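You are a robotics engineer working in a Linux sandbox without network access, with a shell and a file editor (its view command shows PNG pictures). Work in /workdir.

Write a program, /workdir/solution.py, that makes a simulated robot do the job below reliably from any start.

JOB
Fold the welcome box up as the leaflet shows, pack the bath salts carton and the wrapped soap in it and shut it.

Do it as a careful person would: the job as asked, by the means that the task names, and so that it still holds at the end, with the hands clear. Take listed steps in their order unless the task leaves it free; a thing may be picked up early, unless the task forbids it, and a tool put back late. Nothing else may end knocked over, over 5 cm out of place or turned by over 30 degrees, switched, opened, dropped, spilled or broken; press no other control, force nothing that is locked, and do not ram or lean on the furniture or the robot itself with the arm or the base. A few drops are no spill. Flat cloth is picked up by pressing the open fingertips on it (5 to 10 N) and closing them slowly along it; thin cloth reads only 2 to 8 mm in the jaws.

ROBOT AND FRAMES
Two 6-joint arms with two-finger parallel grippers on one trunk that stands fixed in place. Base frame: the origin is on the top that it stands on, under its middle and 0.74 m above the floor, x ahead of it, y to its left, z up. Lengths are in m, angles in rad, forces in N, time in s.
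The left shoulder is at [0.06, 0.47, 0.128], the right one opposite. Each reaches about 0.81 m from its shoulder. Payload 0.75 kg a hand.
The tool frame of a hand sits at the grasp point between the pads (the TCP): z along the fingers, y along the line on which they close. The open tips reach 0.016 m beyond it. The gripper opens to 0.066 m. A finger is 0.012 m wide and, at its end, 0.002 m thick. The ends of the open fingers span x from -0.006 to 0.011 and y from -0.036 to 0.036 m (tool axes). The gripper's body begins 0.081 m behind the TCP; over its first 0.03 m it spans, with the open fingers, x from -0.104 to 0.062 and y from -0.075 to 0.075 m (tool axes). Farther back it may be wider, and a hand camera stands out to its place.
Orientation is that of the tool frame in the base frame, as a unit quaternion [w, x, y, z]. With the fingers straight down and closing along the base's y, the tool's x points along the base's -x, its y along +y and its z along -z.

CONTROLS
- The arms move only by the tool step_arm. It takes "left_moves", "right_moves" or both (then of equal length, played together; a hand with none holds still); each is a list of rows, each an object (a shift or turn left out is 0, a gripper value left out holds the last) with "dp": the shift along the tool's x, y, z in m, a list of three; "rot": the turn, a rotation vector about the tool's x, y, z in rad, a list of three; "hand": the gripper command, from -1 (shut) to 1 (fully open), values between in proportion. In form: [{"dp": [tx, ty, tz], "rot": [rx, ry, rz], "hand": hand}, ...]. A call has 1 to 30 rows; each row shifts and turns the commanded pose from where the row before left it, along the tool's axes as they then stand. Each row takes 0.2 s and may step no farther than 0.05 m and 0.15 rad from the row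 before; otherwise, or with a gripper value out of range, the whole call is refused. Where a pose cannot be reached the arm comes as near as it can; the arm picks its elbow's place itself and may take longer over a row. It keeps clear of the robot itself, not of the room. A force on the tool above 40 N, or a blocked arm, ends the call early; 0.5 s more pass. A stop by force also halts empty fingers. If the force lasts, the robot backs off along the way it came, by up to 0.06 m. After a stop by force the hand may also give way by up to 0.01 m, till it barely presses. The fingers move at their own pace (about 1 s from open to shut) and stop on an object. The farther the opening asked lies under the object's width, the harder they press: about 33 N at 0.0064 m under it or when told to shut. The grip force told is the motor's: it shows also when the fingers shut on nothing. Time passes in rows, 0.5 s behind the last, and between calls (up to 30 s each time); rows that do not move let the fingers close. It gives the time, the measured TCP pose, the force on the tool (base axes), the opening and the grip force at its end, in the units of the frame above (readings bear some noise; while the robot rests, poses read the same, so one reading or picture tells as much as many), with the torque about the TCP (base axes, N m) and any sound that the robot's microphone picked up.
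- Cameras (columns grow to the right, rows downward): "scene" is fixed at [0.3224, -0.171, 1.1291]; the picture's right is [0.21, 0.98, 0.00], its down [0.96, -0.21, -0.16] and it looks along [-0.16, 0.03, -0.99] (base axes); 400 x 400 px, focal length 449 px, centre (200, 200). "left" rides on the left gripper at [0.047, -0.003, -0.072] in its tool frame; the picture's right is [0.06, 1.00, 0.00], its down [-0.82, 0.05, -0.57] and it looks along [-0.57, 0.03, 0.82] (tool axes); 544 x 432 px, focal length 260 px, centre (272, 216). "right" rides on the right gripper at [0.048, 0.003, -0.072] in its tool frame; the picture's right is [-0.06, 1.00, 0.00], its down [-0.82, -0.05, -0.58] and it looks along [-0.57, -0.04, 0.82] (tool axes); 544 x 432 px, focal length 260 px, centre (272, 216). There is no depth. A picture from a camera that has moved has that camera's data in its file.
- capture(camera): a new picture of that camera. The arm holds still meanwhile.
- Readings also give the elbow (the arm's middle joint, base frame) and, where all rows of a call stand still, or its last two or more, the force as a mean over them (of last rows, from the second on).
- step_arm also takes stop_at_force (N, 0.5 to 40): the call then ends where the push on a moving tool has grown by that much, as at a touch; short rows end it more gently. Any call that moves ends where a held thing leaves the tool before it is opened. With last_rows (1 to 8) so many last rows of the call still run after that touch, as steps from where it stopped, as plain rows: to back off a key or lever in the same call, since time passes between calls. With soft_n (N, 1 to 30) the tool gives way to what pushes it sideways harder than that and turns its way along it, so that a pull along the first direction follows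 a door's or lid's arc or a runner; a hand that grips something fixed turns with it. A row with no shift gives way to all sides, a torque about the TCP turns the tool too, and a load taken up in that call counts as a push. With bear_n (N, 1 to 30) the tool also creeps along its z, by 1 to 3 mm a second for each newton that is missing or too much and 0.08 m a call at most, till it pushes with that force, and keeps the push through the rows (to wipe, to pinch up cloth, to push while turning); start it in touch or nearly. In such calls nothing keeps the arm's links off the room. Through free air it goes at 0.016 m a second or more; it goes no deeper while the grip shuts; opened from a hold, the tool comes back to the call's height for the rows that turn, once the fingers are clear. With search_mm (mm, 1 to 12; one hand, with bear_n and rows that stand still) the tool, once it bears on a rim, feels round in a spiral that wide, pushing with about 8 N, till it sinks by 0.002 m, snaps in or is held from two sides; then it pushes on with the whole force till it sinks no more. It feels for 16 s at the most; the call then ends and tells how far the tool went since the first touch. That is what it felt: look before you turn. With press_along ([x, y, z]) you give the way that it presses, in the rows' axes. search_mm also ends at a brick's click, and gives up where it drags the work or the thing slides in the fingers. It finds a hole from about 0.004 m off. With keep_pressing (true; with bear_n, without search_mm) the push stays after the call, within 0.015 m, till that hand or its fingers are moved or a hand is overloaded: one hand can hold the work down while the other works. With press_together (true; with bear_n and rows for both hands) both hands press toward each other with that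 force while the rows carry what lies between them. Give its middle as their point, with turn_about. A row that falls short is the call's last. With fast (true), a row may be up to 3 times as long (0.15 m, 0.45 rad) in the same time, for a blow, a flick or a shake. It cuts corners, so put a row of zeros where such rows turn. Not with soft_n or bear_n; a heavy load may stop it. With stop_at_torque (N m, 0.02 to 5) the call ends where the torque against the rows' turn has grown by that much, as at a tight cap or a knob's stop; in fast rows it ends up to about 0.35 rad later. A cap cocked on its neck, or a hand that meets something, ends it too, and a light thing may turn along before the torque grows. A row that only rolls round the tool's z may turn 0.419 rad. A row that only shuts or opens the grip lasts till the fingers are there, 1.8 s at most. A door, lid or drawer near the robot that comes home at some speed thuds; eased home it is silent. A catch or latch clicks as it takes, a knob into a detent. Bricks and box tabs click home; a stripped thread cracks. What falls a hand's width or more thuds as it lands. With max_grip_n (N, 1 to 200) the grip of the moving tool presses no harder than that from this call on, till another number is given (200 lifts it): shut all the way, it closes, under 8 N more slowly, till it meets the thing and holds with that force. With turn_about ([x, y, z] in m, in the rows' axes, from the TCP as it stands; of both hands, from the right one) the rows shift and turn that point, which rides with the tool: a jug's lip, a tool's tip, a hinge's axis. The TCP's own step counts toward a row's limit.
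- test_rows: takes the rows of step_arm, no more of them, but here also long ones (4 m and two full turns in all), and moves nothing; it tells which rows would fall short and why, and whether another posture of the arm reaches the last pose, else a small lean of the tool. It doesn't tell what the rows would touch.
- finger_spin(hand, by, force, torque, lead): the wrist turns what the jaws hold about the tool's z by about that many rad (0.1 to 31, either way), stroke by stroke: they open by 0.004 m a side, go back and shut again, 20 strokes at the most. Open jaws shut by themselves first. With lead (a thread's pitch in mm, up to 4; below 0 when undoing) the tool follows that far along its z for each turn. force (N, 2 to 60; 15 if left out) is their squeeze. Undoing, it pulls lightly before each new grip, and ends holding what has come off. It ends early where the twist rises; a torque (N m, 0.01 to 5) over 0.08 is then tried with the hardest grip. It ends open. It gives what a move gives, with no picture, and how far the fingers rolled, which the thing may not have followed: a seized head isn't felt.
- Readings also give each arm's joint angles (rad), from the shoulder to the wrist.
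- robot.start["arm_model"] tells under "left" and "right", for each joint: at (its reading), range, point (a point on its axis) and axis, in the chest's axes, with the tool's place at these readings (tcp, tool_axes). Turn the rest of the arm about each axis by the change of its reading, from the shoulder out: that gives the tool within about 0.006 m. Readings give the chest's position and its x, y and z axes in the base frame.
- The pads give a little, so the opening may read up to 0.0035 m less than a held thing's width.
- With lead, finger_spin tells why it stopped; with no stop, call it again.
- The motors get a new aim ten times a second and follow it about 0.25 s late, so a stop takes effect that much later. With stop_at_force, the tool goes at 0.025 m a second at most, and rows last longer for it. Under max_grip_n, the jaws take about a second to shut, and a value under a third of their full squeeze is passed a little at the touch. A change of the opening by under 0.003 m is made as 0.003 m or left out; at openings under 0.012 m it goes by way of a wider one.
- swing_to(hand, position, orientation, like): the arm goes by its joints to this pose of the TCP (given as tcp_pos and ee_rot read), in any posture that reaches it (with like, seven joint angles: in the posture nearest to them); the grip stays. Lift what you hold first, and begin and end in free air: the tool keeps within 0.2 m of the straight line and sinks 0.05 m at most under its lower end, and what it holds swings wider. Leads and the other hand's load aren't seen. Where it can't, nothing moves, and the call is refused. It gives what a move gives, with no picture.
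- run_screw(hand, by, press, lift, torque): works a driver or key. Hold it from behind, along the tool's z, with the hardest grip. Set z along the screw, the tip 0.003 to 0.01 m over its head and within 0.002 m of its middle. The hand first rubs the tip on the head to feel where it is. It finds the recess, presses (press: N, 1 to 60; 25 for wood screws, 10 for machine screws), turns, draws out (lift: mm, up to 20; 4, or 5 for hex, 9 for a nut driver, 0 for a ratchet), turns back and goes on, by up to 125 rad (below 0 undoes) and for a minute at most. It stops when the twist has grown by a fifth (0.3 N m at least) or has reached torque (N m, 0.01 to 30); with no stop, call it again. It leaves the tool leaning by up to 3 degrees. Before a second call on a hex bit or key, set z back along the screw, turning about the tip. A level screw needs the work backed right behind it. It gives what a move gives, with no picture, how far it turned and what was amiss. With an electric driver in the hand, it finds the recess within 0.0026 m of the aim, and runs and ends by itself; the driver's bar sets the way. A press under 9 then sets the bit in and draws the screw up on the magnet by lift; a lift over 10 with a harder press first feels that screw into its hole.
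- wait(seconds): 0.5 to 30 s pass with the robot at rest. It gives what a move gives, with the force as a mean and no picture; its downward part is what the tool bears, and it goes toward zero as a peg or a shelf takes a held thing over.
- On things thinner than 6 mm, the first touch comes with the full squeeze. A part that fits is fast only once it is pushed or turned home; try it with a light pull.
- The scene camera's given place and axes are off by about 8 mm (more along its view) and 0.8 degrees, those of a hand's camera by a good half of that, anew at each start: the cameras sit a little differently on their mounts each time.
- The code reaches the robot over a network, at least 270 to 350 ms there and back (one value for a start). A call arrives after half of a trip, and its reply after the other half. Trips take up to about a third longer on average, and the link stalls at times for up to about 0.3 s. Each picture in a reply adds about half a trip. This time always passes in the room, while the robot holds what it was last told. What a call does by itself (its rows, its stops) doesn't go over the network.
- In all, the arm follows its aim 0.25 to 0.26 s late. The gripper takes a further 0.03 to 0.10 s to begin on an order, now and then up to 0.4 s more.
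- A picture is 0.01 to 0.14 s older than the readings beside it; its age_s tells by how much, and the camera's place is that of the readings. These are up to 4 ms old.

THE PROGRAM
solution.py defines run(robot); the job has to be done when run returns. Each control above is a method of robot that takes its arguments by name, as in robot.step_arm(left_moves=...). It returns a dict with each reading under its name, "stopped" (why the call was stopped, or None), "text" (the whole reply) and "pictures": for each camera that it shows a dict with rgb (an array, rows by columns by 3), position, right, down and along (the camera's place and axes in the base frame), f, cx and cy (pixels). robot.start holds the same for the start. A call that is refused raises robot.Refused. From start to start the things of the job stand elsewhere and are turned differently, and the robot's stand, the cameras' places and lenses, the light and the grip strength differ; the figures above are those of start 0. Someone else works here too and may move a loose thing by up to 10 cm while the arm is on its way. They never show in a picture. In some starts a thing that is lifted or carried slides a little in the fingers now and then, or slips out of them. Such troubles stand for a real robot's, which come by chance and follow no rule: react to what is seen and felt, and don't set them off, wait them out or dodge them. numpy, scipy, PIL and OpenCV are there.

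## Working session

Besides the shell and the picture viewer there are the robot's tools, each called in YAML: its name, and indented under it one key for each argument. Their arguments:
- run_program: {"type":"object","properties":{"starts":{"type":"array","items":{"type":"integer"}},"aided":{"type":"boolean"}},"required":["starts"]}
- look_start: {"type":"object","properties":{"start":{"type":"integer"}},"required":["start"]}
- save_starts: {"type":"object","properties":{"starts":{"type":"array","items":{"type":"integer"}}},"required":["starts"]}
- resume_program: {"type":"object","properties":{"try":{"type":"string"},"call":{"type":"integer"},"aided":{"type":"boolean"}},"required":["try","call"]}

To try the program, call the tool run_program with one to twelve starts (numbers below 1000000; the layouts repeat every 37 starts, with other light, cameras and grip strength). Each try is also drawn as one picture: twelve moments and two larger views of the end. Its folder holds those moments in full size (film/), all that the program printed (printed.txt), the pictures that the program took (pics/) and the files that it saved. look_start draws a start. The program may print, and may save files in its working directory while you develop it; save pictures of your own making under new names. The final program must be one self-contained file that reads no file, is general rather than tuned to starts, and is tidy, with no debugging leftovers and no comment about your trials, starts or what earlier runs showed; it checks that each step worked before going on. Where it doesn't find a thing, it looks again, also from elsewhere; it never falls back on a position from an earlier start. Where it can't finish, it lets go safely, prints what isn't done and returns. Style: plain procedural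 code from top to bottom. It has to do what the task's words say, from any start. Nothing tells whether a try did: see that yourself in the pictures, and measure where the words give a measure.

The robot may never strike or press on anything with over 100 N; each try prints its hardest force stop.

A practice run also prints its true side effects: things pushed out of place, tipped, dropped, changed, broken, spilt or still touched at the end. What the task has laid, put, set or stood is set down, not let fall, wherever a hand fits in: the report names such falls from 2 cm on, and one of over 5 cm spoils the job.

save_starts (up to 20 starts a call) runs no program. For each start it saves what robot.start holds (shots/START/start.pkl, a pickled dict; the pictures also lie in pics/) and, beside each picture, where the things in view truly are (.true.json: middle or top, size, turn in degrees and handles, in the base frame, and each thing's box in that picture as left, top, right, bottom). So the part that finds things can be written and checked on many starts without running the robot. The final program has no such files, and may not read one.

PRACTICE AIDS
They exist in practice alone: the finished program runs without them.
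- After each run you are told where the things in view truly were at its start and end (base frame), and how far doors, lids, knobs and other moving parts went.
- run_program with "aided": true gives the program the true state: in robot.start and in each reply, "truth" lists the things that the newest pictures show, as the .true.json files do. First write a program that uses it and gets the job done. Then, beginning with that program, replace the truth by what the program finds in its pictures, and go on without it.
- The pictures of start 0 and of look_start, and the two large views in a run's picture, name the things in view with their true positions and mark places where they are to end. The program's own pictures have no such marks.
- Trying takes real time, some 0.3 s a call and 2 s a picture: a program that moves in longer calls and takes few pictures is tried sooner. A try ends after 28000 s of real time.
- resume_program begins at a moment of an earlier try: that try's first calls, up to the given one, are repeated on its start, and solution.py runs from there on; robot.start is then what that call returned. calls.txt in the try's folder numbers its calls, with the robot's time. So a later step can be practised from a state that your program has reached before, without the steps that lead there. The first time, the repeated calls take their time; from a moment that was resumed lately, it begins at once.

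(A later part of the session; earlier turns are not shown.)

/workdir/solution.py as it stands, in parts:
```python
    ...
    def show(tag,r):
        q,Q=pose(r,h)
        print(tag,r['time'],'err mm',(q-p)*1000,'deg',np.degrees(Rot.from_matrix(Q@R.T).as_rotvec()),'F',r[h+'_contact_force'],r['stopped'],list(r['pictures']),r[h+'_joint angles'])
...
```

run_program:
  starts: [12]
  aided: true

```text
start 12: the program ran to its end; ended at 58 s after 41 calls; force stops 1, the hardest at 43 N; side effects: none; picture: runs/004_start12/film.png
truly, at the start (base frame, m): welcome box middle [0.215, 0.034, 0.001], turned 98.0 degrees; bath salts carton middle [0.115, -0.314, 0.009], turned -32.0 degrees; welcome box inside top [0.212, 0.034, 0.002], turned 98.0 degrees; wrapped soap middle [0.015, -0.176, 0.009], turned -127.0 degrees; welcome box left inner wall middle [0.24, -0.14, 0.001], turned to 0.0 degrees (shut 90.0, open 0.0); welcome box left wall top middle [0.236, -0.11, 0.001], turned to 0.0 degrees (shut 90.0, open 0.0); welcome box left outer wall middle [0.231, -0.079, 0.001], turned to -0.0 degrees (shut 90.0, open 0.0); welcome box right inner wall middle [0.191, 0.208, 0.001], turned to 0.0 degrees (shut 90.0, open 0.0); welcome box left front ear middle [0.313, -0.061, 0.001], turned to -0.0 degrees (shut 90.0, open 0.0); welcome box right front ear middle [0.283, 0.153, 0.001], turned to -0.0 degrees (shut 90.0, open 0.0); welcome box left back ear middle [0.148, -0.084, 0.001], turned to 0.0 degrees (shut 90.0, open 0.0); welcome box right wall top middle [0.195, 0.178, 0.001], turned to 0.0 degrees (shut 90.0, open 0.0)
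truly, at the end (base frame, m): welcome box middle [0.217, 0.038, 0.001], turned 98.0 degrees; bath salts carton middle [0.115, -0.314, 0.009], turned -32.0 degrees; welcome box inside top [0.213, 0.038, 0.002], turned 98.0 degrees; wrapped soap middle [0.015, -0.176, 0.009], turned -127.0 degrees; welcome box front wall middle [0.3, 0.05, 0.001], turned to 0.1 degrees (shut 90.0, open 0.0); welcome box left outer wall middle [0.233, -0.075, 0.001], turned to 0.1 degrees (shut 90.0, open 0.0); welcome box left front ear middle [0.314, -0.057, 0.001], turned to 0.0 degrees (shut 90.0, open 0.0); welcome box left wall top middle [0.238, -0.106, 0.001], turned to -0.0 degrees (shut 90.0, open 0.0); welcome box back wall middle [0.133, 0.026, 0.001], turned to 0.0 degrees (shut 90.0, open 0.0); welcome box left back ear middle [0.15, -0.081, 0.001], turned to 0.0 degrees (shut 90.0, open 0.0); welcome box left inner wall middle [0.242, -0.136, 0.001], turned to -0.0 degrees (shut 90.0, open 0.0); welcome box right outer wall middle [0.2, 0.151, 0.001], turned to 0.3 degrees (shut 90.0, open 0.0); welcome box right front ear middle [0.283, 0.157, 0.001], turned to 0.1 degrees (shut 90.0, open 0.0); welcome box right back ear middle [0.119, 0.133, 0.001], turned to 0.0 degrees (shut 90.0, open 0.0); welcome box right wall top middle [0.195, 0.182, 0.001], turned to -0.0 degrees (shut 90.0, open 0.0); welcome box lid middle [0.05, 0.014, 0.001], turned to -0.0 degrees (shut 90.0, open 0.0)
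truly, parts that move: welcome box left inner wall turns from 90 (shut) to 0 (open) degrees: 0 at the start, 0 to 0 on the way, -0 at the end; welcome box left wall top turns from 90 (shut) to 0 (open) degrees: 0 at the start, 0 to 0 on the way, -0 at the end; welcome box left outer wall turns from 90 (shut) to 0 (open) degrees: -0 at the start, -0 to 0.1 on the way, 0.1 at the end; welcome box right inner wall turns from 90 (shut) to 0 (open) degrees: 0 at the start, 0 to 0 on the way, 0 at the end; welcome box left front ear turns from 90 (shut) to 0 (open) degrees: -0 at the start, -0 to -0 on the way, 0 at the end; welcome box right front ear turns from 90 (shut) to 0 (open) degrees: -0 at the start, -0 to 0.1 on the way, 0.1 at the end; welcome box left back ear turns from 90 (shut) to 0 (open) degrees: 0 at the start, 0 to 0 on the way, 0 at the end; welcome box right wall top turns from 90 (shut) to 0 (open) degrees: 0 at the start, 0 to 0 on the way, -0 at the end
, 1.304, -0.01, 1.18, -0.389]
down 0.004 44.9 err mm [ 2.9  1.6 14. ] deg [ 0.567  -0.7296  0.6939] F [-1.9, -4.1, 20.4] None [] [1.185, 0.649, 0.0, 1.307, -0.009, 1.171, -0.394]
down 0.000 46.4 err mm [ 3.3  2.2 18.3] deg [ 0.8095 -0.8101  0.9364] F [-2.6, -6.8, 25.3] None [] [1.185, 0.649, 0.0, 1.309, -0.007, 1.166, -0.4]
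down -0.004 47.8 err mm [ 3.5  3.2 21.9] deg [ 1.1342 -0.8108  1.1801] F [-2.9, -10.3, 30.9] None [] [1.185, 0.649, 0.0, 1.309, -0.007, 1.161, -0.405]
down -0.008 49.3 err mm [ 3.7  4.  26.2] deg [ 1.5403 -0.8926  1.4241] F [-3.7, -10.0, 34.8] None [] [1.185, 0.648, 0.0, 1.311, -0.005, 1.154, -0.41]
down -0.012 50.6 err mm [ 3.9  4.5 30.5] deg [ 1.6202 -0.973   1.6662] F [-0.1, 0.5, 5.3] stopped in row 3 (right hand): the force on the tool passed its limit at 43 N (the readings are from after the stop); the commanded pose is now the measured one [] [1.185, 0.648, 0.0, 1.312, -0.005, 1.15, -0.414]
up 53.9 err mm [ 2.2 -0.3 17.1] deg [ 0.405  -0.5674  1.5043] F [0.5, 0.3, -2.4] None [] [1.185, 0.557, 0.0, 1.169, -0.005, 1.407, -0.41]
touch 55.4 err mm [  2.7   1.7 115.7] deg [ 1.1341 -0.8108  1.5042] F [0.0, -0.1, -1.0] stopped in row 3 (right hand): the force on the tool changed by as much as was asked; the commanded pose now lies on the row's line, as far along as the tool got [] [1.185, 0.557, 0.0, 1.176, -0.005, 1.388, -0.41]
time: 55.4
left_tcp_pos: [0.3956, 0.4689, 0.2562]
left_ee_rot: [-0.007, 0.0, 1.0, -0.001]
left_contact_force: [-0.3, 0.4, 0.1]
left_torque: [0.02, -0.05, -0.04]
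left_finger_gap: 0.066
left_grasp_force: 0.1
left_joint angles: [0.002, -0.066, 0.0, 1.555, 0.002, 1.667, 0.0]
left_elbow: [0.0991, 0.47, 0.4309]
right_tcp_pos: [0.2527, 0.0017, 0.1037]
right_ee_rot: [-0.012, 0.716, -0.698, -0.002]
right_contact_force: [0.0, -0.1, -1.0]
right_torque: [0.05, 0.03, 0.02]
right_finger_gap: 0.066
right_grasp_force: 0.0
right_joint angles: [1.185, 0.557, 0.0, 1.176, -0.005, 1.388, -0.41]
right_elbow: [0.1389, -0.276, 0.3511]
right joints allow a turn about the tool's z of: [3.316, -2.618]
chest position: [-0.0001, -0.0, 0.1282]
chest axes: [[1.0, 0.0, 0.0], [0.0, 1.0, 0.0], [0.0, 0.0, 1.0]]
stops so far: 1, the hardest at 43 N
stopped in row 3 (right hand): the force on the tool changed by as much as was asked; the commanded pose now lies on the row's line, as far along as the tool got
up 57.5 err mm [  1.4  -1.4 111.2] deg [ 0.8101 -0.6486  1.3422] F [-1.1, -2.8, -1.9] None [] [1.185, 0.545, 0.0, 0.874, -0.003, 1.707, -0.41]
```

```bash
cd /workdir; cut -c1-330 runs/004_start12/printed.txt | head -120 | grep -v "^left_\|^chest"; ls runs/004_start12 runs/004_start12/*/; head -5 runs/004_start12/calls.txt | cut -c1-300
```

```text
['stopped', 'text', 'time', 'left_tcp_pos', 'left_ee_rot', 'left_contact_force', 'left_torque', 'left_finger_gap', 'left_grasp_force', 'left_joint angles', 'left_elbow', 'right_tcp_pos', 'right_ee_rot', 'right_contact_force', 'right_torque', 'right_finger_gap', 'right_grasp_force', 'right_joint angles', 'right_elbow', 'chest pos
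move 2.1 err mm [-0.7 -1.6  1.2] deg [-0.0609 -0.1502 -0.2972] F [-0.5, -0.4, 0.7] None [] [0.859, -0.227, 0.0, 1.908, -0.003, 1.461, 0.065]
time: 2.1
right_tcp_pos: [0.2493, -0.2516, 0.2012]
right_ee_rot: [0.001, -0.387, 0.922, -0.001]
right_contact_force: [-0.5, -0.4, 0.7]
right_torque: [-0.05, 0.08, -0.02]
right_finger_gap: 0.066
right_grasp_force: 0.1
right_joint angles: [0.859, -0.227, 0.0, 1.908, -0.003, 1.461, 0.065]
right_elbow: [0.0541, -0.4771, 0.434]
right joints allow a turn about the tool's z of: [2.967, -2.967]
zero 3.7 err mm [-0.6 -1.3  0.8] deg [-0.0609 -0.1502 -0.2972] F [-1.3, -0.8, -0.4] None [] [0.86, -0.225, 0.0, 1.908, -0.003, 1.461, 0.065]
move 5.8 err mm [-0.7 -5.  -1.7] deg [-0.8266 -0.0099 -0.1984] F [-0.9, -3.0, -0.9] None [] [1.096, 0.208, 0.0, 1.569, -0.007, 1.379, -0.101]
zero 7.2 err mm [-0.1 -4.3 -1.5] deg [-0.8261 -0.0099 -0.1037] F [-1.4, -3.4, -1.2] None [] [1.096, 0.209, 0.0, 1.566, -0.007, 1.379, -0.101]
move 8.9 err mm [2.1 0.4 3.1] deg [-0.0813 -0.5672 -0.1165] F [1.0, 0.4, 0.7] None [] [1.098, 0.281, 0.0, 1.689, -0.01, 1.169, -0.466]
zero 10.5 err mm [1.9 0.3 2.6] deg [-0.0813 -0.5672 -0.1165] F [0.5, 0.0, 1.5] None [] [1.098, 0.281, 0.0, 1.691, -0.01, 1.166, -0.468]
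move 12.1 err mm [ 0.7 -3.1 -3.7] deg [-0.5674 -0.405   0.2077] F [-1.5, -4.3, -0.3] None [] [1.187, 0.581, 0.0, 1.227, -0.01, 1.342, -0.384]
zero 13.6 err mm [ 1.1 -2.1 -3.4] deg [-0.4864 -0.324   0.2077] F [-2.1, -4.2, -0.3] None [] [1.187, 0.583, 0.0, 1.222, -0.01, 1.344, -0.384]
move 14.7 err mm [ 0.9 -2.7 -7.6] deg [-0.9725 -0.1617  0.2077] F [-0.7, -3.5, -1.3] None [] [1.187, 0.583, 0.0, 1.203, -0.01, 1.374, -0.384]
zero 16.2 err mm [ 1.  -2.4 -7.1] deg [-0.9725 -0.1617  0.2077] F [-1.6, -3.1, -1.0] None [] [1.187, 0.583, 0.0, 1.201, -0.01, 1.374, -0.384]
move 17.2 err mm [ 2.  -0.4  0.3] deg [-0.3244 -0.4861  0.2077] F [0.8, 1.5, 1.7] None [] [1.187, 0.583, 0.0, 1.208, -0.01, 1.353, -0.384]
zero 18.7 err mm [ 1.9 -0.5 -0.1] deg [-0.3244 -0.4861  0.2077] F [0.0, 0.8, 1.7] None [] [1.187, 0.583, 0.0, 1.208, -0.01, 1.353, -0.384]
move 19.8 err mm [ 0.2 -2.4 -2.6] deg [-0.5674 -0.405   0.0456] F [-1.1, -5.5, -0.2] None [] [1.18, 0.588, 0.0, 1.208, -0.01, 1.353, -0.389]
zero 21.3 err mm [ 0.4 -2.2 -2.5] deg [-0.5674 -0.405   0.0456] F [-1.8, -4.1, -1.2] None [] [1.18, 0.59, 0.0, 1.208, -0.01, 1.353, -0.389]
move 22.3 err mm [ 2.6 -0.8 -2.6] deg [-0.5674 -0.405   0.0456] F [0.8, 1.9, 0.4] None [] [1.185, 0.59, 0.0, 1.208, -0.01, 1.353, -0.384]
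zero 23.8 err mm [ 2.4 -0.9 -2.9] deg [-0.5674 -0.405   0.0456] F [0.7, 1.2, 1.1] None [] [1.185, 0.59, 0.0, 1.208, -0.01, 1.353, -0.384]
move 24.9 err mm [  0.7  -0.3 -10. ] deg [-1.4587  0.0006  0.0456] F [1.5, 4.7, -0.5] None [] [1.185, 0.59, 0.0, 1.232, -0.01, 1.342, -0.384]
zero 26.4 err mm [  0.7  -0.7 -10.3] deg [-1.4587  0.0006  0.0456] F [0.8, 4.7, 0.9] None [] [1.185, 0.59, 0.0, 1.234, -0.01, 1.342, -0.384]
move 27.4 err mm [ 1.6 -3.6 -6.5] deg [-1.1346 -0.1616  0.0456] F [-1.2, -3.6, -1.3] None [] [1.185, 0.588, 0.0, 1.222, -0.01, 1.347, -0.384]
zero 28.9 err mm [ 1.7 -3.3 -6.2] deg [-0.9725 -0.1617  0.0456] F [-1.9, -2.4, -0.3] None [] [1.185, 0.588, 0.0, 1.222, -0.01, 1.347, -0.384]
taken ['stopped', 'text', 'taken', 'truth', 'pictures'] 0.6453640460968018
[{'name': 'welcome box', 'centre': [0.215, 0.034, 0.001], 'size': [0.171, 0.112, 0.002], 'yaw': 98.0, 'tilt': 0, 'foot_top_z': [0.0, 0.002]}, {'name': 'bath salts carton', 'centre': [0.115, -0.314, 0.009], 'size': [0.085, 0.05, 0.017], 'yaw': -32.0, 'tilt': 0, 'foot_top_z': [0.0, 0.017]}, {'name': 'welcome box inside', 'top': [0
{'stopped': None, 'text': "right hand would fall short: row 7, 8, 9 (row 7: the arm would meet the robot's body; short by 0.008 m and 0.0 rad; no clear posture reaches the last pose from here)", 'right hand would fall short': "row 7, 8, 9 (row 7: the arm would meet the robot's body; short by 0.008 m and 0.0 rad; no clear posture
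down 0.040 31.5 err mm [3.  0.5 2.2] deg [-0.0813 -0.5672  0.2077] F [0.1, 0.9, 1.7] None [] [1.185, 0.623, 0.0, 1.269, -0.01, 1.248, -0.384]
down 0.036 32.9 err mm [3.  0.7 1.9] deg [-0.1623 -0.4862  0.2077] F [0.8, 0.4, 1.8] None [] [1.185, 0.63, 0.0, 1.272, -0.01, 1.237, -0.384]
down 0.032 34.4 err mm [3.1 0.5 1.9] deg [-0.0813 -0.5672  0.2077] F [-0.3, 0.2, 1.7] None [] [1.185, 0.634, 0.0, 1.279, -0.01, 1.227, -0.384]
down 0.028 35.9 err mm [ 2.8 -0.1  1.8] deg [-0.0813 -0.5672  0.2077] F [0.6, 0.4, 1.8] None [] [1.185, 0.637, 0.0, 1.29, -0.01, 1.213, -0.384]
down 0.024 37.4 err mm [ 2.6 -0.   2.7] deg [-0.0813 -0.5672  0.0456] F [0.9, 0.8, 1.1] None [] [1.185, 0.641, 0.0, 1.292, -0.01, 1.208, -0.382]
down 0.020 38.9 err mm [ 2.5 -0.5  1.9] deg [-0.0813 -0.5672  0.0456] F [0.5, 1.2, 1.8] None [] [1.185, 0.646, 0.0, 1.302, -0.01, 1.192, -0.382]
down 0.016 40.4 err mm [ 2.9 -0.3  2.1] deg [-0.0813 -0.5672  0.0456] F [-0.4, 0.4, 1.5] None [] [1.185, 0.651, 0.0, 1.304, -0.01, 1.185, -0.382]
down 0.012 41.8 err mm [ 2.8 -0.1  5.9] deg [-0.0003 -0.6483  0.3698] F [-1.5, -3.1, 11.5] None [] [1.185, 0.653, 0.0, 1.304, -0.01, 1.183, -0.386]
down 0.008 43.4 err mm [2.8 0.5 9.9] deg [ 0.0808 -0.5669  0.4505] F [-1.2, -3.3, 16.5] None [] [1.185, 0.651, 0.0, 1.304, -0.01, 1.18, -0.389]
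down 0.004 44.9 err mm [ 2.9  1.6 14. ] deg [ 0.567  -0.7296  0.6939] F [-1.9, -4.1, 20.4] None [] [1.185, 0.649, 0.0, 1.307, -0.009, 1.171, -0.394]
down 0.000 46.4 err mm [ 3.3  2.2 18.3] deg [ 0.8095 -0.8101  0.9364] F [-2.6, -6.8, 25.3] None [] [1.185, 0.649, 0.0, 1.309, -0.007, 1.166, -0.4]
down -0.004 47.8 err mm [ 3.5  3.2 21.9] deg [ 1.1342 -0.8108  1.1801] F [-2.9, -10.3, 30.9] None [] [1.185, 0.649, 0.0, 1.309, -0.007, 1.161, -0.405]
down -0.008 49.3 err mm [ 3.7  4.  26.2] deg [ 1.5403 -0.8926  1.4241] F [-3.7, -10.0, 34.8] None [] [1.185, 0.648, 0.0, 1.311, -0.005, 1.154, -0.41]
down -0.012 50.6 err mm [ 3.9  4.5 30.5] deg [ 1.6202 -0.973   1.6662] F [-0.1, 0.5, 5.3] stopped in row 3 (right hand): the force on the tool passed its limit at 43 N (the readings are from after the stop); the commanded pose is now the measured one [] [1.185, 0.648, 0.0, 1.312, -0.005, 1.15, -0.414]
up 53.9 err mm [ 2.2 -0.3 17.1] deg [ 0.405  -0.5674  1.5043] F [0.5, 0.3, -2.4] None [] [1.185, 0.557, 0.0, 1.169, -0.005, 1.407, -0.41]
touch 55.4 err mm [  2.7   1.7 115.7] deg [ 1.1341 -0.8108  1.5042] F [0.0, -0.1, -1.0] stopped in row 3 (right hand): the force on the tool changed by as much as was asked; the commanded pose now lies on the row's line, as far along as the tool got [] [1.185, 0.557, 0.0, 1.176, -0.005, 1.388, -0.41]
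time: 55.4
right_tcp_pos: [0.2527, 0.0017, 0.1037]
right_ee_rot: [-0.012, 0.716, -0.698, -0.002]
right_contact_force: [0.0, -0.1, -1.0]
right_torque: [0.05, 0.03, 0.02]
right_finger_gap: 0.066
right_grasp_force: 0.0
right_joint angles: [1.185, 0.557, 0.0, 1.176, -0.005, 1.388, -0.41]
right_elbow: [0.1389, -0.276, 0.3511]
right joints allow a turn about the tool's z of: [3.316, -2.618]
stops so far: 1, the hardest at 43 N
stopped in row 3 (right hand): the force on the tool changed by as much as was asked; the commanded pose now lies on the row's line, as far along as the tool got
up 57.5 err mm [  1.4  -1.4 111.2] deg [ 0.8101 -0.6486  1.3422] F [-1.1, -2.8, -1.9] None [] [1.185, 0.545, 0.0, 0.874, -0.003, 1.707, -0.41]
runs/004_start12:
calls.txt
film
film.png
pics
printed.txt
solution.py

runs/004_start12/film/:
00_0s.png
01_6s.png
02_12s.png
03_17s.png
04_22s.png
05_27s.png
06_39s.png
07_45s.png
08_51s.png
09_52s.png
10_57s.png
11_58s.png

runs/004_start12/pics/:
000_left.json
000_left.png
000_right.json
000_right.png
000_scene.json
000_scene.png
026_right.json
026_right.png
046_right.json
046_right.png
047_scene.json
047_scene.png
1 2.1 s step_arm
2 3.7 s step_arm
3 5.8 s step_arm
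4 7.2 s step_arm
5 8.9 s step_arm
```

View /workdir/runs/004_start12/film.png

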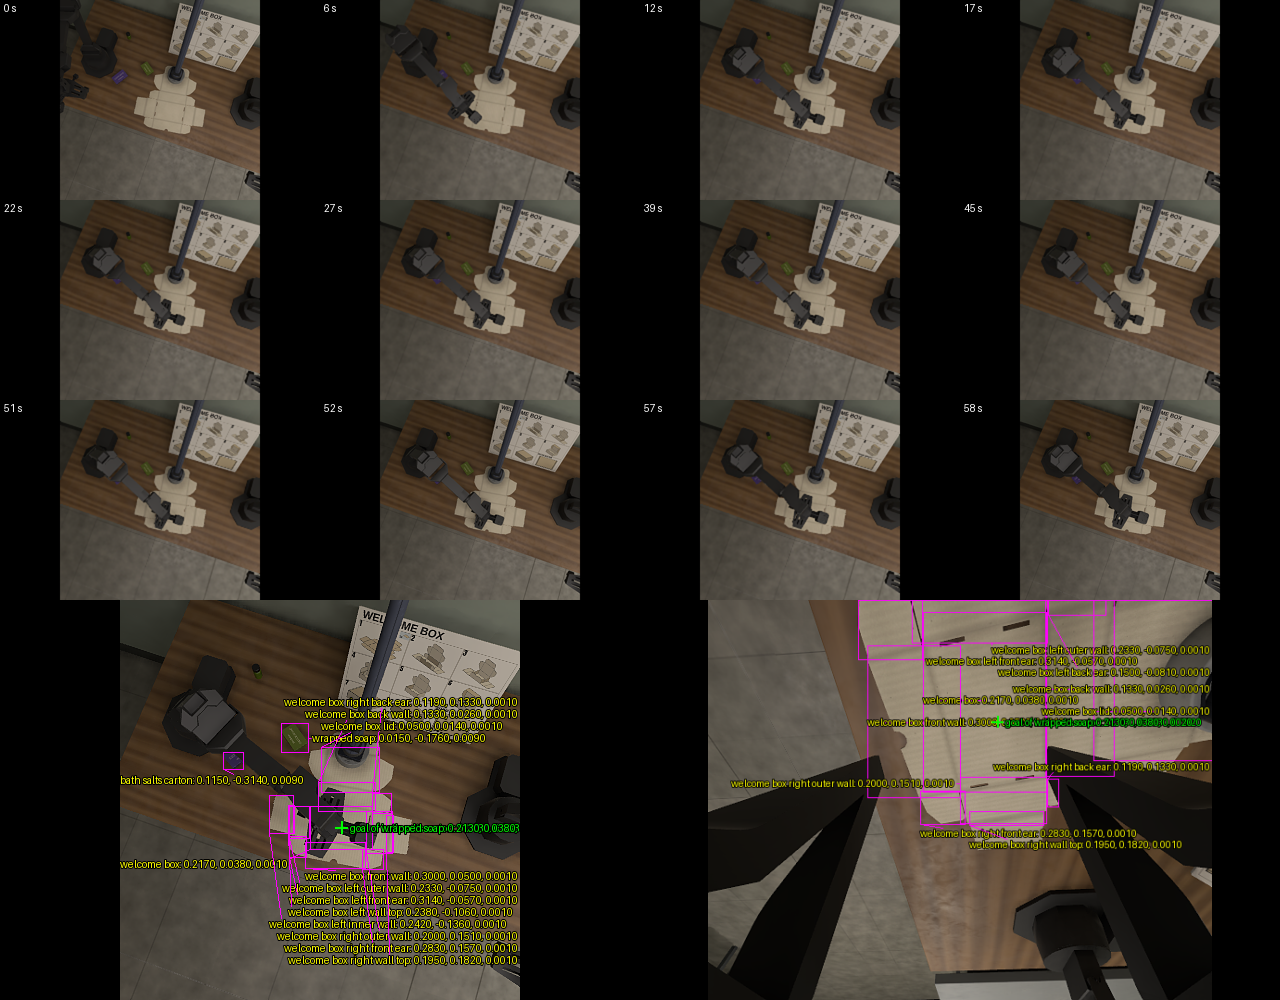

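```bash
mkdir -p /workdir/src /workdir/exp; cd /workdir; cat > src/kin.py <<'E'
import numpy as np
import cv2
from scipy.spatial.transform import Rotation

HANDS = ("left", "right")
EX, EY, EZ = np.eye(3)


def rot(v):
    return cv2.Rodrigues(np.asarray(v, float))[0]


def rotvec(R):
    return Rotation.from_matrix(R).as_rotvec()


def unit(v):
    v = np.asarray(v, float)
    return v / np.linalg.norm(v)


def frame(R=np.eye(3), p=(0, 0, 0)):
    T = np.eye(4)
    T[:3, :3], T[:3, 3] = R, p
    return T


def inv(T):
    return frame(T[:3, :3].T, -T[:3, :3].T @ T[:3, 3])


def apply(T, points):
    return np.asarray(points, float) @ T[:3, :3].T + T[:3, 3]


def turn_about(point, axis, angle):
    R = rot(np.asarray(axis, float) * angle)
    return frame(R, point - R @ point)


def read_pose(reply, hand):
    w, x, y, z = reply[hand + "_ee_rot"]
    return frame(Rotation.from_quat([x, y, z, w]).as_matrix(), reply[hand + "_tcp_pos"])


def read_joints(reply, hand):
    return np.delete(reply[hand + "_joint angles"], 2)
E
cat > kinfit.py <<'E'
import pickle,sys
sys.path.insert(0,'src')
from kin import *
np.set_printoptions(precision=5,suppress=True,linewidth=200)
for h in HANDS:
    acc=[]
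    for i in range(40):
        s=pickle.load(open(f'shots/{i}/start.pkl','rb')); m=s['arm_model'][h]
        T=np.eye(4);P=[];A=[]
        for j in [0,1,3,4,5,6]:
            P.append(apply(T,m['point'][j]));A.append(T[:3,:3]@m['axis'][j])
            T=T@turn_about(np.array(m['point'][j]),unit(m['axis'][j]),-m['at'][j])
        acc.append(np.vstack([P,A,apply(T,m['tcp']),(T[:3,:3]@np.array(m['tool_axes']).T).T]))
    print(h);print(np.hstack([np.mean(acc,0),np.std(acc,0)]))
E
python3 kinfit.py
```

```text
left
[[ 0.06     0.47    -0.048    0.       0.       0.     ]
 [ 0.06     0.47    -0.       0.       0.       0.     ]
 [ 0.11954  0.46999  0.30003  0.00003  0.00003  0.00003]
 [ 0.11953  0.46999  0.50002  0.00006  0.00003  0.00004]
 [ 0.11953  0.47     0.60004  0.00005  0.00003  0.00003]
 [ 0.11953  0.47001  0.70479  0.00008  0.00003  0.00006]
 [ 0.       0.      -1.       0.       0.       0.     ]
 [ 0.       1.       0.       0.00006  0.00003  0.     ]
 [ 0.       1.       0.       0.00006  0.00003  0.     ]
 [ 0.00001  0.      -1.       0.00008  0.00004  0.00003]
 [-0.00002  1.00001  0.00001  0.00008  0.00003  0.00004]
 [ 0.       0.00001 -1.       0.00009  0.00007  0.00003]
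 [ 0.11948  0.47001  0.79979  0.00009  0.00005  0.00006]
 [ 0.99999 -0.00079  0.0008   0.00003  0.00009  0.0001 ]
 [ 0.00078  1.00001  0.00001  0.00009  0.00002  0.00007]
 [-0.0008  -0.00001  1.       0.00009  0.00007  0.00003]]
right
[[ 0.06    -0.47    -0.048    0.       0.       0.     ]
 [ 0.06    -0.47     0.       0.       0.       0.     ]
 [ 0.11956 -0.47     0.30003  0.00003  0.00003  0.00003]
 [ 0.11956 -0.46999  0.50003  0.00006  0.00003  0.00006]
 [ 0.11955 -0.47     0.60003  0.00006  0.00003  0.00005]
 [ 0.11956 -0.46999  0.70477  0.00008  0.00004  0.00007]
 [ 0.       0.       1.       0.       0.       0.     ]
 [-0.00001  0.99999  0.       0.00006  0.00003  0.     ]
 [-0.00001  0.99999  0.       0.00006  0.00003  0.     ]
 [-0.00001  0.       1.       0.00007  0.00005  0.00003]
 [-0.00002  1.      -0.00001  0.00008  0.00003  0.00004]
 [ 0.      -0.       1.       0.00008  0.00006  0.00002]
 [ 0.11947 -0.47     0.79977  0.00009  0.00004  0.00007]
 [ 1.       0.00081  0.00079  0.00003  0.00012  0.00009]
 [-0.0008   1.00001  0.00001  0.00011  0.00003  0.00005]
 [-0.00079 -0.       0.99999  0.00008  0.00006  0.00002]]
```

```bash
cd /workdir; python3 - <<'E'
s=open('src/kin.py').read()
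s=s.replace('''    return np.delete(reply[hand + "_joint angles"], 2)
''','''    return np.delete(reply[hand + "_joint angles"], 2) * JOINT_SIGNS[hand]


def rz(a):
    c, s = np.cos(a), np.sin(a)
    return np.array([[c, -s, 0], [s, c, 0], [0, 0, 1.0]])


def ry(a):
    c, s = np.cos(a), np.sin(a)
    return np.array([[c, 0, s], [0, 1.0, 0], [-s, 0, c]])


def forward(hand, q):
    R = rz(q[0]) @ ry(q[1])
    p = SHOULDER[hand] + R @ UPPER_ARM
    R = R @ ry(q[2])
    p = p + R[:, 2] * FOREARM
    R = R @ rz(q[3]) @ ry(q[4]) @ rz(q[5])
    return frame(R, p + R[:, 2] * WRIST_TO_TCP)


def wrap(a):
    return (a + np.pi) % (2 * np.pi) - np.pi


def inverse(hand, T, near=None):
    """Joint angles for a tool pose, in the wrist posture closest to `near`."""
    w = T[:3, 3] - T[:3, 2] * WRIST_TO_TCP - SHOULDER[hand]
    upper, bend = np.linalg.norm(UPPER_ARM), np.arctan2(UPPER_ARM[0], UPPER_ARM[2])
    waist = np.arctan2(w[1], w[0])
    elbow = np.arccos(np.clip((w @ w - upper ** 2 - FOREARM ** 2) / (2 * upper * FOREARM), -1, 1))
    shoulder = np.arctan2(np.hypot(w[0], w[1]), w[2]) - np.arctan2(FOREARM * np.sin(elbow), upper + FOREARM * np.cos(elbow))
    M = (rz(waist) @ ry(shoulder + elbow)).T @ T[:3, :3]
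    roll, pitch = np.arctan2(M[1, 2], M[0, 2]), np.arccos(np.clip(M[2, 2], -1, 1))
    if near is not None and abs(wrap(roll - near[3])) > np.pi / 2:
        roll, pitch = wrap(roll + np.pi), -pitch
    N = (rz(roll) @ ry(pitch)).T @ M
    return np.array([waist, shoulder - bend, elbow + bend, roll, pitch, np.arctan2(N[1, 0], N[0, 0])])
''').replace('''EX, EY, EZ = np.eye(3)
''','''EX, EY, EZ = np.eye(3)
SHOULDER = {"left": np.array([0.06, 0.47, 0.128]), "right": np.array([0.06, -0.47, 0.128])}
JOINT_SIGNS = {"left": np.array([-1, 1, 1, -1, 1, -1]), "right": np.ones(6)}
UPPER_ARM, FOREARM, WRIST_TO_TCP = np.array([0.05955, 0, 0.3]), 0.3, 0.1998
JOINT_RANGE = np.array([[-3.05, 3.05], [-1.81, 1.22], [0.035, 3.1], [-3.05, 3.05], [-1.83, 2.19], [-3.05, 3.05]])
FULL_GAP = 0.066
''')
open('src/kin.py','w').write(s)
E
cat > exp/dev0.py <<'E'
import pickle,time
np.set_printoptions(precision=4,suppress=True,linewidth=200)
LOG=[];S={}
def log(*a):
    with open('log.txt','a') as f: print(*a,file=f)
def begin(robot):
    S['robot']=robot; r=robot.start
    if 'left_tcp_pos' not in r: r=robot.wait(seconds=0.5)
    S['r']=r; S['cmd']={h:read_pose(r,h) for h in HANDS}; S['truth']={}; S['n']=0
    S['gap']={h:r[h+'_finger_gap'] for h in HANDS}
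    open('log.txt','w').close()
    note(robot.start)
def note(r):
    for t in r.get('truth',[]) or []: S['truth'][t['name'].replace('welcome box ','')]=t
def box():
    b=S['truth']['welcome box']; return frame(rz(np.radians(b['yaw'])),[b['centre'][0],b['centre'][1],0])
def line(A,B,step=0.03,ang=0.12,n=None):
    rv=rotvec(A[:3,:3].T@B[:3,:3])
    n=n or max(1,int(np.ceil(max(np.linalg.norm(B[:3,3]-A[:3,3])/step,np.linalg.norm(rv)/ang))))
    return [frame(A[:3,:3]@rot(rv*k/n),A[:3,3]+(B[:3,3]-A[:3,3])*k/n) for k in range(1,n+1)]
def play(paths,gap={},tag='',**kw):
    for h in gap: paths.setdefault(h,[S['cmd'][h]]); S['gap'][h]=gap[h]
    n=max(len(p) for p in paths.values())
    for a in range(0,n,30):
        args={}
        for h,p in paths.items():
            rows=[]
            for k in range(a,min(n,a+30)):
                T=p[min(k,len(p)-1)];D=inv(S['cmd'][h])@T;S['cmd'][h]=T
                rows.append({'dp':D[:3,3].tolist(),'rot':rotvec(D[:3,:3]).tolist()})
            if h in gap and a==0: rows[0]['hand']=float(np.clip(2*gap[h]/FULL_GAP-1,-1,1))
            args[h+'_moves']=rows
        r=S['r']=S['robot'].step_arm(**args,**kw);S['n']+=1
        LOG.append({'kind':'move','tag':tag,'n':S['n'],'cmd':dict(S['cmd']),'gap':dict(S['gap']),'r':{k:v for k,v in r.items() if k!='pictures'},'hands':list(paths)})
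        for h in paths:
            T=read_pose(r,h)
            if tag: log(S['n'],tag,h[0],'p',(T[:3,3]*1000).round(1),'err',((T[:3,3]-S['cmd'][h][:3,3])*1000).round(1),'%.1fdeg'%np.degrees(np.linalg.norm(rotvec(T[:3,:3]@S['cmd'][h][:3,:3].T))),'F',r[h+'_contact_force'],'gap',r[h+'_finger_gap'],r[h+'_grasp_force'])
        extra=[l for l in r['text'].split('\n') if not l.startswith(('left_','right_','chest','time','left joints','right joints','stops so far'))]
        if extra: log(S['n'],'  !',extra)
        if r['stopped']:
            for h in paths: S['cmd'][h]=read_pose(r,h)
            break
    return r
def go(h,T,step=0.03,gap=None,tag='',hold=0,ang=0.12,**kw):
    return play({h:line(S['cmd'][h],T,step,ang)+[T]*hold},{} if gap is None else {h:gap},tag,**kw)
def look(cam,tag=''):
    c=S['robot'].capture(camera=cam);note(c)
    pic=c['pictures'][cam]
    LOG.append({'kind':'pic','tag':tag,'n':S['n'],'cam':cam,'pic':pic,'truth':c.get('truth'),'cmd':dict(S['cmd']),'r':{k:v for k,v in S['r'].items() if k!='pictures'}})
    if tag: log('   pic',len([1 for l in LOG if l['kind']=='pic'])-1,tag,cam,{t['name'].replace('welcome box ',''):t['now'] for t in c.get('truth',[]) if abs(t.get('now',0))>0.6},[(t['centre'],t['yaw'],t['tilt']) for t in c.get('truth',[]) if t['name']=='welcome box'])
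    return pic
def tool(tip,z,x,at=(0.0025,0,0.016)):
    z=unit(z);x=unit(np.asarray(x,float)-z*(z@x));R=np.c_[x,np.cross(z,x),z]
    return frame(R,np.asarray(tip,float)-R@at)
def run(robot):
    begin(robot)
    try: main(robot)
    finally: pickle.dump(LOG,open('log.pkl','wb'))
E
cat > exp/e1.py <<'E'
def main(robot):
    B=box()
    rng=np.random.default_rng(1)
    # finger shape: right hand watched by the left one
    go('left',tool([0.25,0.10,0.06],[0,-0.45,-1],[0,1,0]))
    for k,x in enumerate([[0,-1,0],[-1,0,0]]):
        go('right',tool([0.25,-0.06,0.03],[0,0,-1],x),gap=0.066,hold=5);look('left','f');look('right','f')
        go('right',S['cmd']['right'],gap=0.0,hold=5,tag='shut');look('left','f');look('right','f')
    go('right',tool([0.3,-0.3,0.15],[0,0,-1],[-1,-1,0]),gap=0.066)
    go('left',tool([0.12,0.14,0.03],[-0.4,-0.6,-1],[0.4,1,0]));look('left','post')
    go('left',tool([0.3,0.3,0.15],[0,0,-1],[-1,1,0]))
    go('right',B@tool([-0.215,0,0.012],[0.6,0,-1],[-1,0,0]));look('right','edge')
    go('right',B@tool([-0.13,0,0.03],[-0.5,0,-1],[-1,0,0]));look('right','top')
    go('right',B@tool([-0.06,0.1,0.06],[-0.4,0,-1],[-1,0,0]));look('right','top')
    go('right',B@tool([-0.04,-0.05,0.04],[-0.4,0,-1],[-1,0,0]));look('right','top')
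    go('right',B@tool([-0.04,0.03,0.2],[-0.3,0,-1],[-1,0,0]));look('right','top')
E
cat > mk0.sh <<'E'
#!/bin/bash
cat src/kin.py exp/dev0.py "$@" > solution.py
E
chmod +x mk0.sh; ./mk0.sh exp/e1.py
cat > show.py <<'E'
import sys,pickle,glob,numpy as np,cv2
# show.py RUN cols scale idx...
d=sorted(glob.glob('runs/*'))[-1] if sys.argv[1]=='l' else glob.glob('runs/%03d_*'%int(sys.argv[1]))[0]
L=[l for l in pickle.load(open(d+'/log.pkl','rb')) if l['kind']=='pic']
cols=int(sys.argv[2]);sc=float(sys.argv[3]);idx=[]
for a in sys.argv[4:]:
    if ':' in a: idx+=list(range(len(L)))[slice(*[int(x) if x else None for x in a.split(':')])]
    else: idx.append(int(a))
idx=idx or range(len(L));ims=[]
for i in idx:
    l=L[i];im=l['pic']['rgb']
    if im.ndim==1: im=cv2.imdecode(im,1)
    if l['cam']!='scene': im=im[::-1,::-1]
    c=np.zeros((432,544,3),np.uint8);c[:im.shape[0],:im.shape[1]]=(255*(im/255.)**0.75).astype(np.uint8)
    c=cv2.resize(c,None,fx=sc,fy=sc,interpolation=cv2.INTER_AREA if sc<1 else cv2.INTER_CUBIC)
    cv2.putText(c,f"{i} {l['cam'][0]} {l['tag']}",(3,14),0,0.5,(255,255,0),1);ims.append(c)
while len(ims)%cols: ims.append(ims[0]*0)
cv2.imwrite('v/a.png',np.vstack([np.hstack(ims[r:r+cols]) for r in range(0,len(ims),cols)])[...,::-1])
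E
```

```text
(no output)
```

run_program:
  starts: [12]
  aided: true

```text
start 12: the program ran to its end; ended at 46 s after 27 calls; force stops 0; side effects: none; picture: runs/005_start12/film.png
truly, at the start (base frame, m): welcome box middle [0.215, 0.034, 0.001], turned 98.0 degrees; bath salts carton middle [0.115, -0.314, 0.009], turned -32.0 degrees; welcome box inside top [0.212, 0.034, 0.002], turned 98.0 degrees; wrapped soap middle [0.015, -0.176, 0.009], turned -127.0 degrees; welcome box left inner wall middle [0.24, -0.14, 0.001], turned to 0.0 degrees (shut 90.0, open 0.0); welcome box left wall top middle [0.236, -0.11, 0.001], turned to 0.0 degrees (shut 90.0, open 0.0); welcome box left outer wall middle [0.231, -0.079, 0.001], turned to -0.0 degrees (shut 90.0, open 0.0); welcome box right inner wall middle [0.191, 0.208, 0.001], turned to 0.0 degrees (shut 90.0, open 0.0); welcome box left front ear middle [0.313, -0.061, 0.001], turned to -0.0 degrees (shut 90.0, open 0.0); welcome box right front ear middle [0.283, 0.153, 0.001], turned to -0.0 degrees (shut 90.0, open 0.0); welcome box left back ear middle [0.148, -0.084, 0.001], turned to 0.0 degrees (shut 90.0, open 0.0); welcome box right wall top middle [0.195, 0.178, 0.001], turned to 0.0 degrees (shut 90.0, open 0.0)
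truly, at the end (base frame, m): welcome box middle [0.215, 0.034, 0.001], turned 98.0 degrees; bath salts carton middle [0.115, -0.314, 0.009], turned -32.0 degrees; welcome box inside top [0.212, 0.034, 0.002], turned 98.0 degrees; wrapped soap middle [0.015, -0.176, 0.009], turned -127.0 degrees; welcome box back wall middle [0.132, 0.023, 0.001], turned to -0.0 degrees (shut 90.0, open 0.0); welcome box left outer wall middle [0.231, -0.079, 0.001], turned to -0.0 degrees (shut 90.0, open 0.0); welcome box left back ear middle [0.148, -0.084, 0.001], turned to 0.0 degrees (shut 90.0, open 0.0); welcome box front wall middle [0.299, 0.046, 0.001], turned to 0.0 degrees (shut 90.0, open 0.0); welcome box left wall top middle [0.236, -0.11, 0.001], turned to 0.0 degrees (shut 90.0, open 0.0); welcome box right inner wall middle [0.191, 0.208, 0.001], turned to 0.0 degrees (shut 90.0, open 0.0); welcome box right front ear middle [0.283, 0.153, 0.001], turned to -0.0 degrees (shut 90.0, open 0.0); welcome box left front ear middle [0.313, -0.061, 0.001], turned to -0.0 degrees (shut 90.0, open 0.0); welcome box right wall top middle [0.195, 0.178, 0.001], turned to 0.0 degrees (shut 90.0, open 0.0); welcome box left inner wall middle [0.24, -0.14, 0.001], turned to 0.0 degrees (shut 90.0, open 0.0); welcome box lid middle [0.049, 0.011, 0.001], turned to -0.0 degrees (shut 90.0, open 0.0); welcome box right outer wall middle [0.2, 0.148, 0.001], turned to -0.0 degrees (shut 90.0, open 0.0)
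truly, parts that move: welcome box left inner wall turns from 90 (shut) to 0 (open) degrees: 0 at the start, 0 to 0 on the way, 0 at the end; welcome box left wall top turns from 90 (shut) to 0 (open) degrees: 0 at the start, 0 to 0 on the way, 0 at the end; welcome box left outer wall turns from 90 (shut) to 0 (open) degrees: -0 at the start, -0 to -0 on the way, -0 at the end; welcome box right inner wall turns from 90 (shut) to 0 (open) degrees: 0 at the start, 0 to 0 on the way, 0 at the end; welcome box left front ear turns from 90 (shut) to 0 (open) degrees: -0 at the start, -0 to -0 on the way, -0 at the end; welcome box right front ear turns from 90 (shut) to 0 (open) degrees: -0 at the start, -0 to -0 on the way, -0 at the end; welcome box left back ear turns from 90 (shut) to 0 (open) degrees: 0 at the start, 0 to 0 on the way, 0 at the end; welcome box right wall top turns from 90 (shut) to 0 (open) degrees: 0 at the start, 0 to 0 on the way, 0 at the end
```

```bash
cd /workdir; ls . runs/005*; cat runs/005*/log.txt; python3 show.py l 4 0.9
```

```text
.:
exp
kinfit.py
mk0.sh
pics
runs
shots
show.py
solution.py
src
start0
tab.py
tab2.py
v

runs/005_start12:
calls.txt
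film
film.png
log.pkl
log.txt
pics
printed.txt
solution.py
   pic 0 f left {} [([0.215, 0.034, 0.001], 98.0, 0)]
   pic 1 f right {} [([0.215, 0.034, 0.001], 98.0, 0)]
3 shut r p [250.5 -60.   44.3] err [ 0.5 -2.5 -1.7] 0.6deg F [-1.9, -4.3, -0.2] gap 0.0 23.2
   pic 2 f left {} [([0.215, 0.034, 0.001], 98.0, 0)]
   pic 3 f right {} [([0.215, 0.034, 0.001], 98.0, 0)]
   pic 4 f left {} [([0.215, 0.034, 0.001], 98.0, 0)]
   pic 5 f right {} [([0.215, 0.034, 0.001], 98.0, 0)]
5 shut r p [253.6 -60.9  43.5] err [ 1.1 -0.9 -2.5] 0.7deg F [-0.4, -0.7, -0.1] gap 0.0 22.6
   pic 6 f left {} [([0.215, 0.034, 0.001], 98.0, 0)]
   pic 7 f right {} [([0.215, 0.034, 0.001], 98.0, 0)]
   pic 8 post left {} [([0.215, 0.034, 0.001], 98.0, 0)]
   pic 9 edge right {} [([0.215, 0.034, 0.001], 98.0, 0)]
   pic 10 top right {} [([0.215, 0.034, 0.001], 98.0, 0)]
   pic 11 top right {} [([0.215, 0.034, 0.001], 98.0, 0)]
   pic 12 top right {} [([0.215, 0.034, 0.001], 98.0, 0)]
13   ! ['right hand out of reach, approached as far as the arm can: row 6 (row 6: joint 5 at its end (1 is at the shoulder); short by 0.011 m and 0.0 rad)']
   pic 13 top right {} [([0.215, 0.034, 0.001], 98.0, 0)]
```

View /workdir/v/a.png

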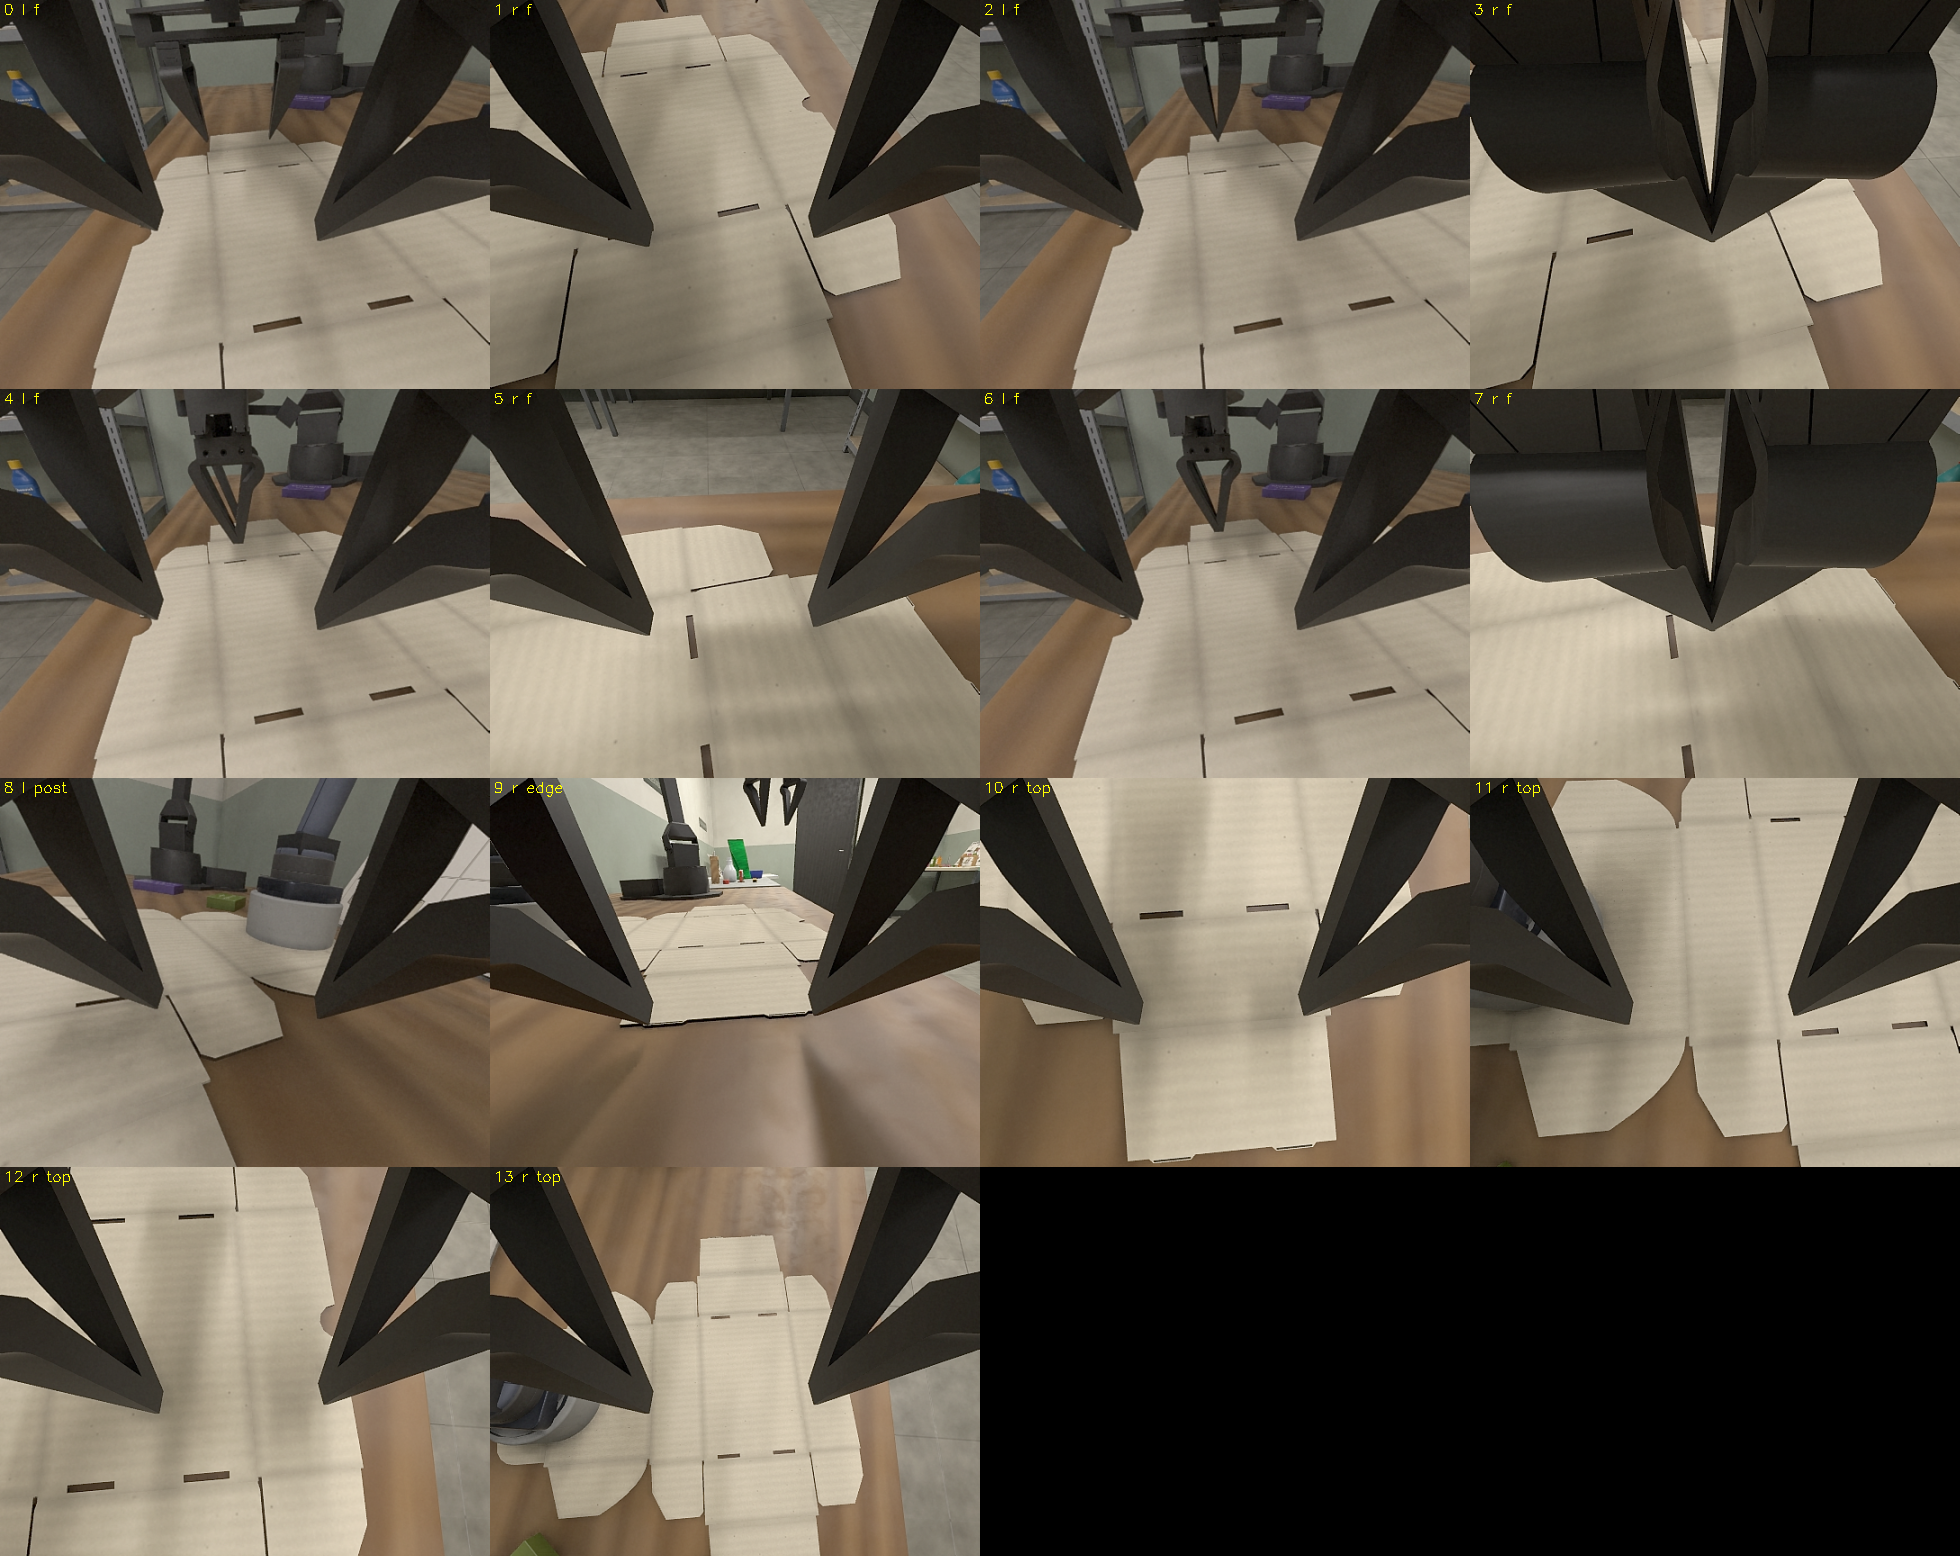

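```bash
cd /workdir; cat > exp/e2.py <<'E'
def lean(deg,az): # fingers point down, tips lean toward azimuth az
    a=np.radians(deg);b=np.radians(az);return np.array([np.sin(a)*np.cos(b),np.sin(a)*np.sin(b),-np.cos(a)])
def main(robot):
    B=box()
    L=lambda z:B@tool([0.02,0,z],lean(10,180),[1,0,0])
    go('left',L(0.05));go('left',L(-0.008),0.01,tag='hold')
    for tilt in [10,30,55]:
        # tool x along box +y ; tool y = z x x
        def P(x,z,tilt=tilt):
            zz=lean(tilt,0);y=np.cross(zz,EY);s=-np.sign(y[0])
            return B@tool([x,0,z],zz,EY,at=(0.0025,s*0.033,0.016))
        go('right',P(-0.22,0.04),tag='over');go('right',P(-0.22,-0.004),0.01,tag='down')
        for x in [-0.21,-0.205,-0.2,-0.195]:
            go('right',P(x,-0.004),0.0025,tag='in')
        look('left','t%d in'%tilt);look('right','in')
        for x,z in [(-0.194,0.004),(-0.192,0.012),(-0.187,0.022)]:
            go('right',P(x,z),0.003,tag='up');look('right','up')
        look('left','up')
        go('right',P(-0.22,0.03),0.01);look('right','off')
E
./mk0.sh exp/e2.py
```

```text
(no output)
```

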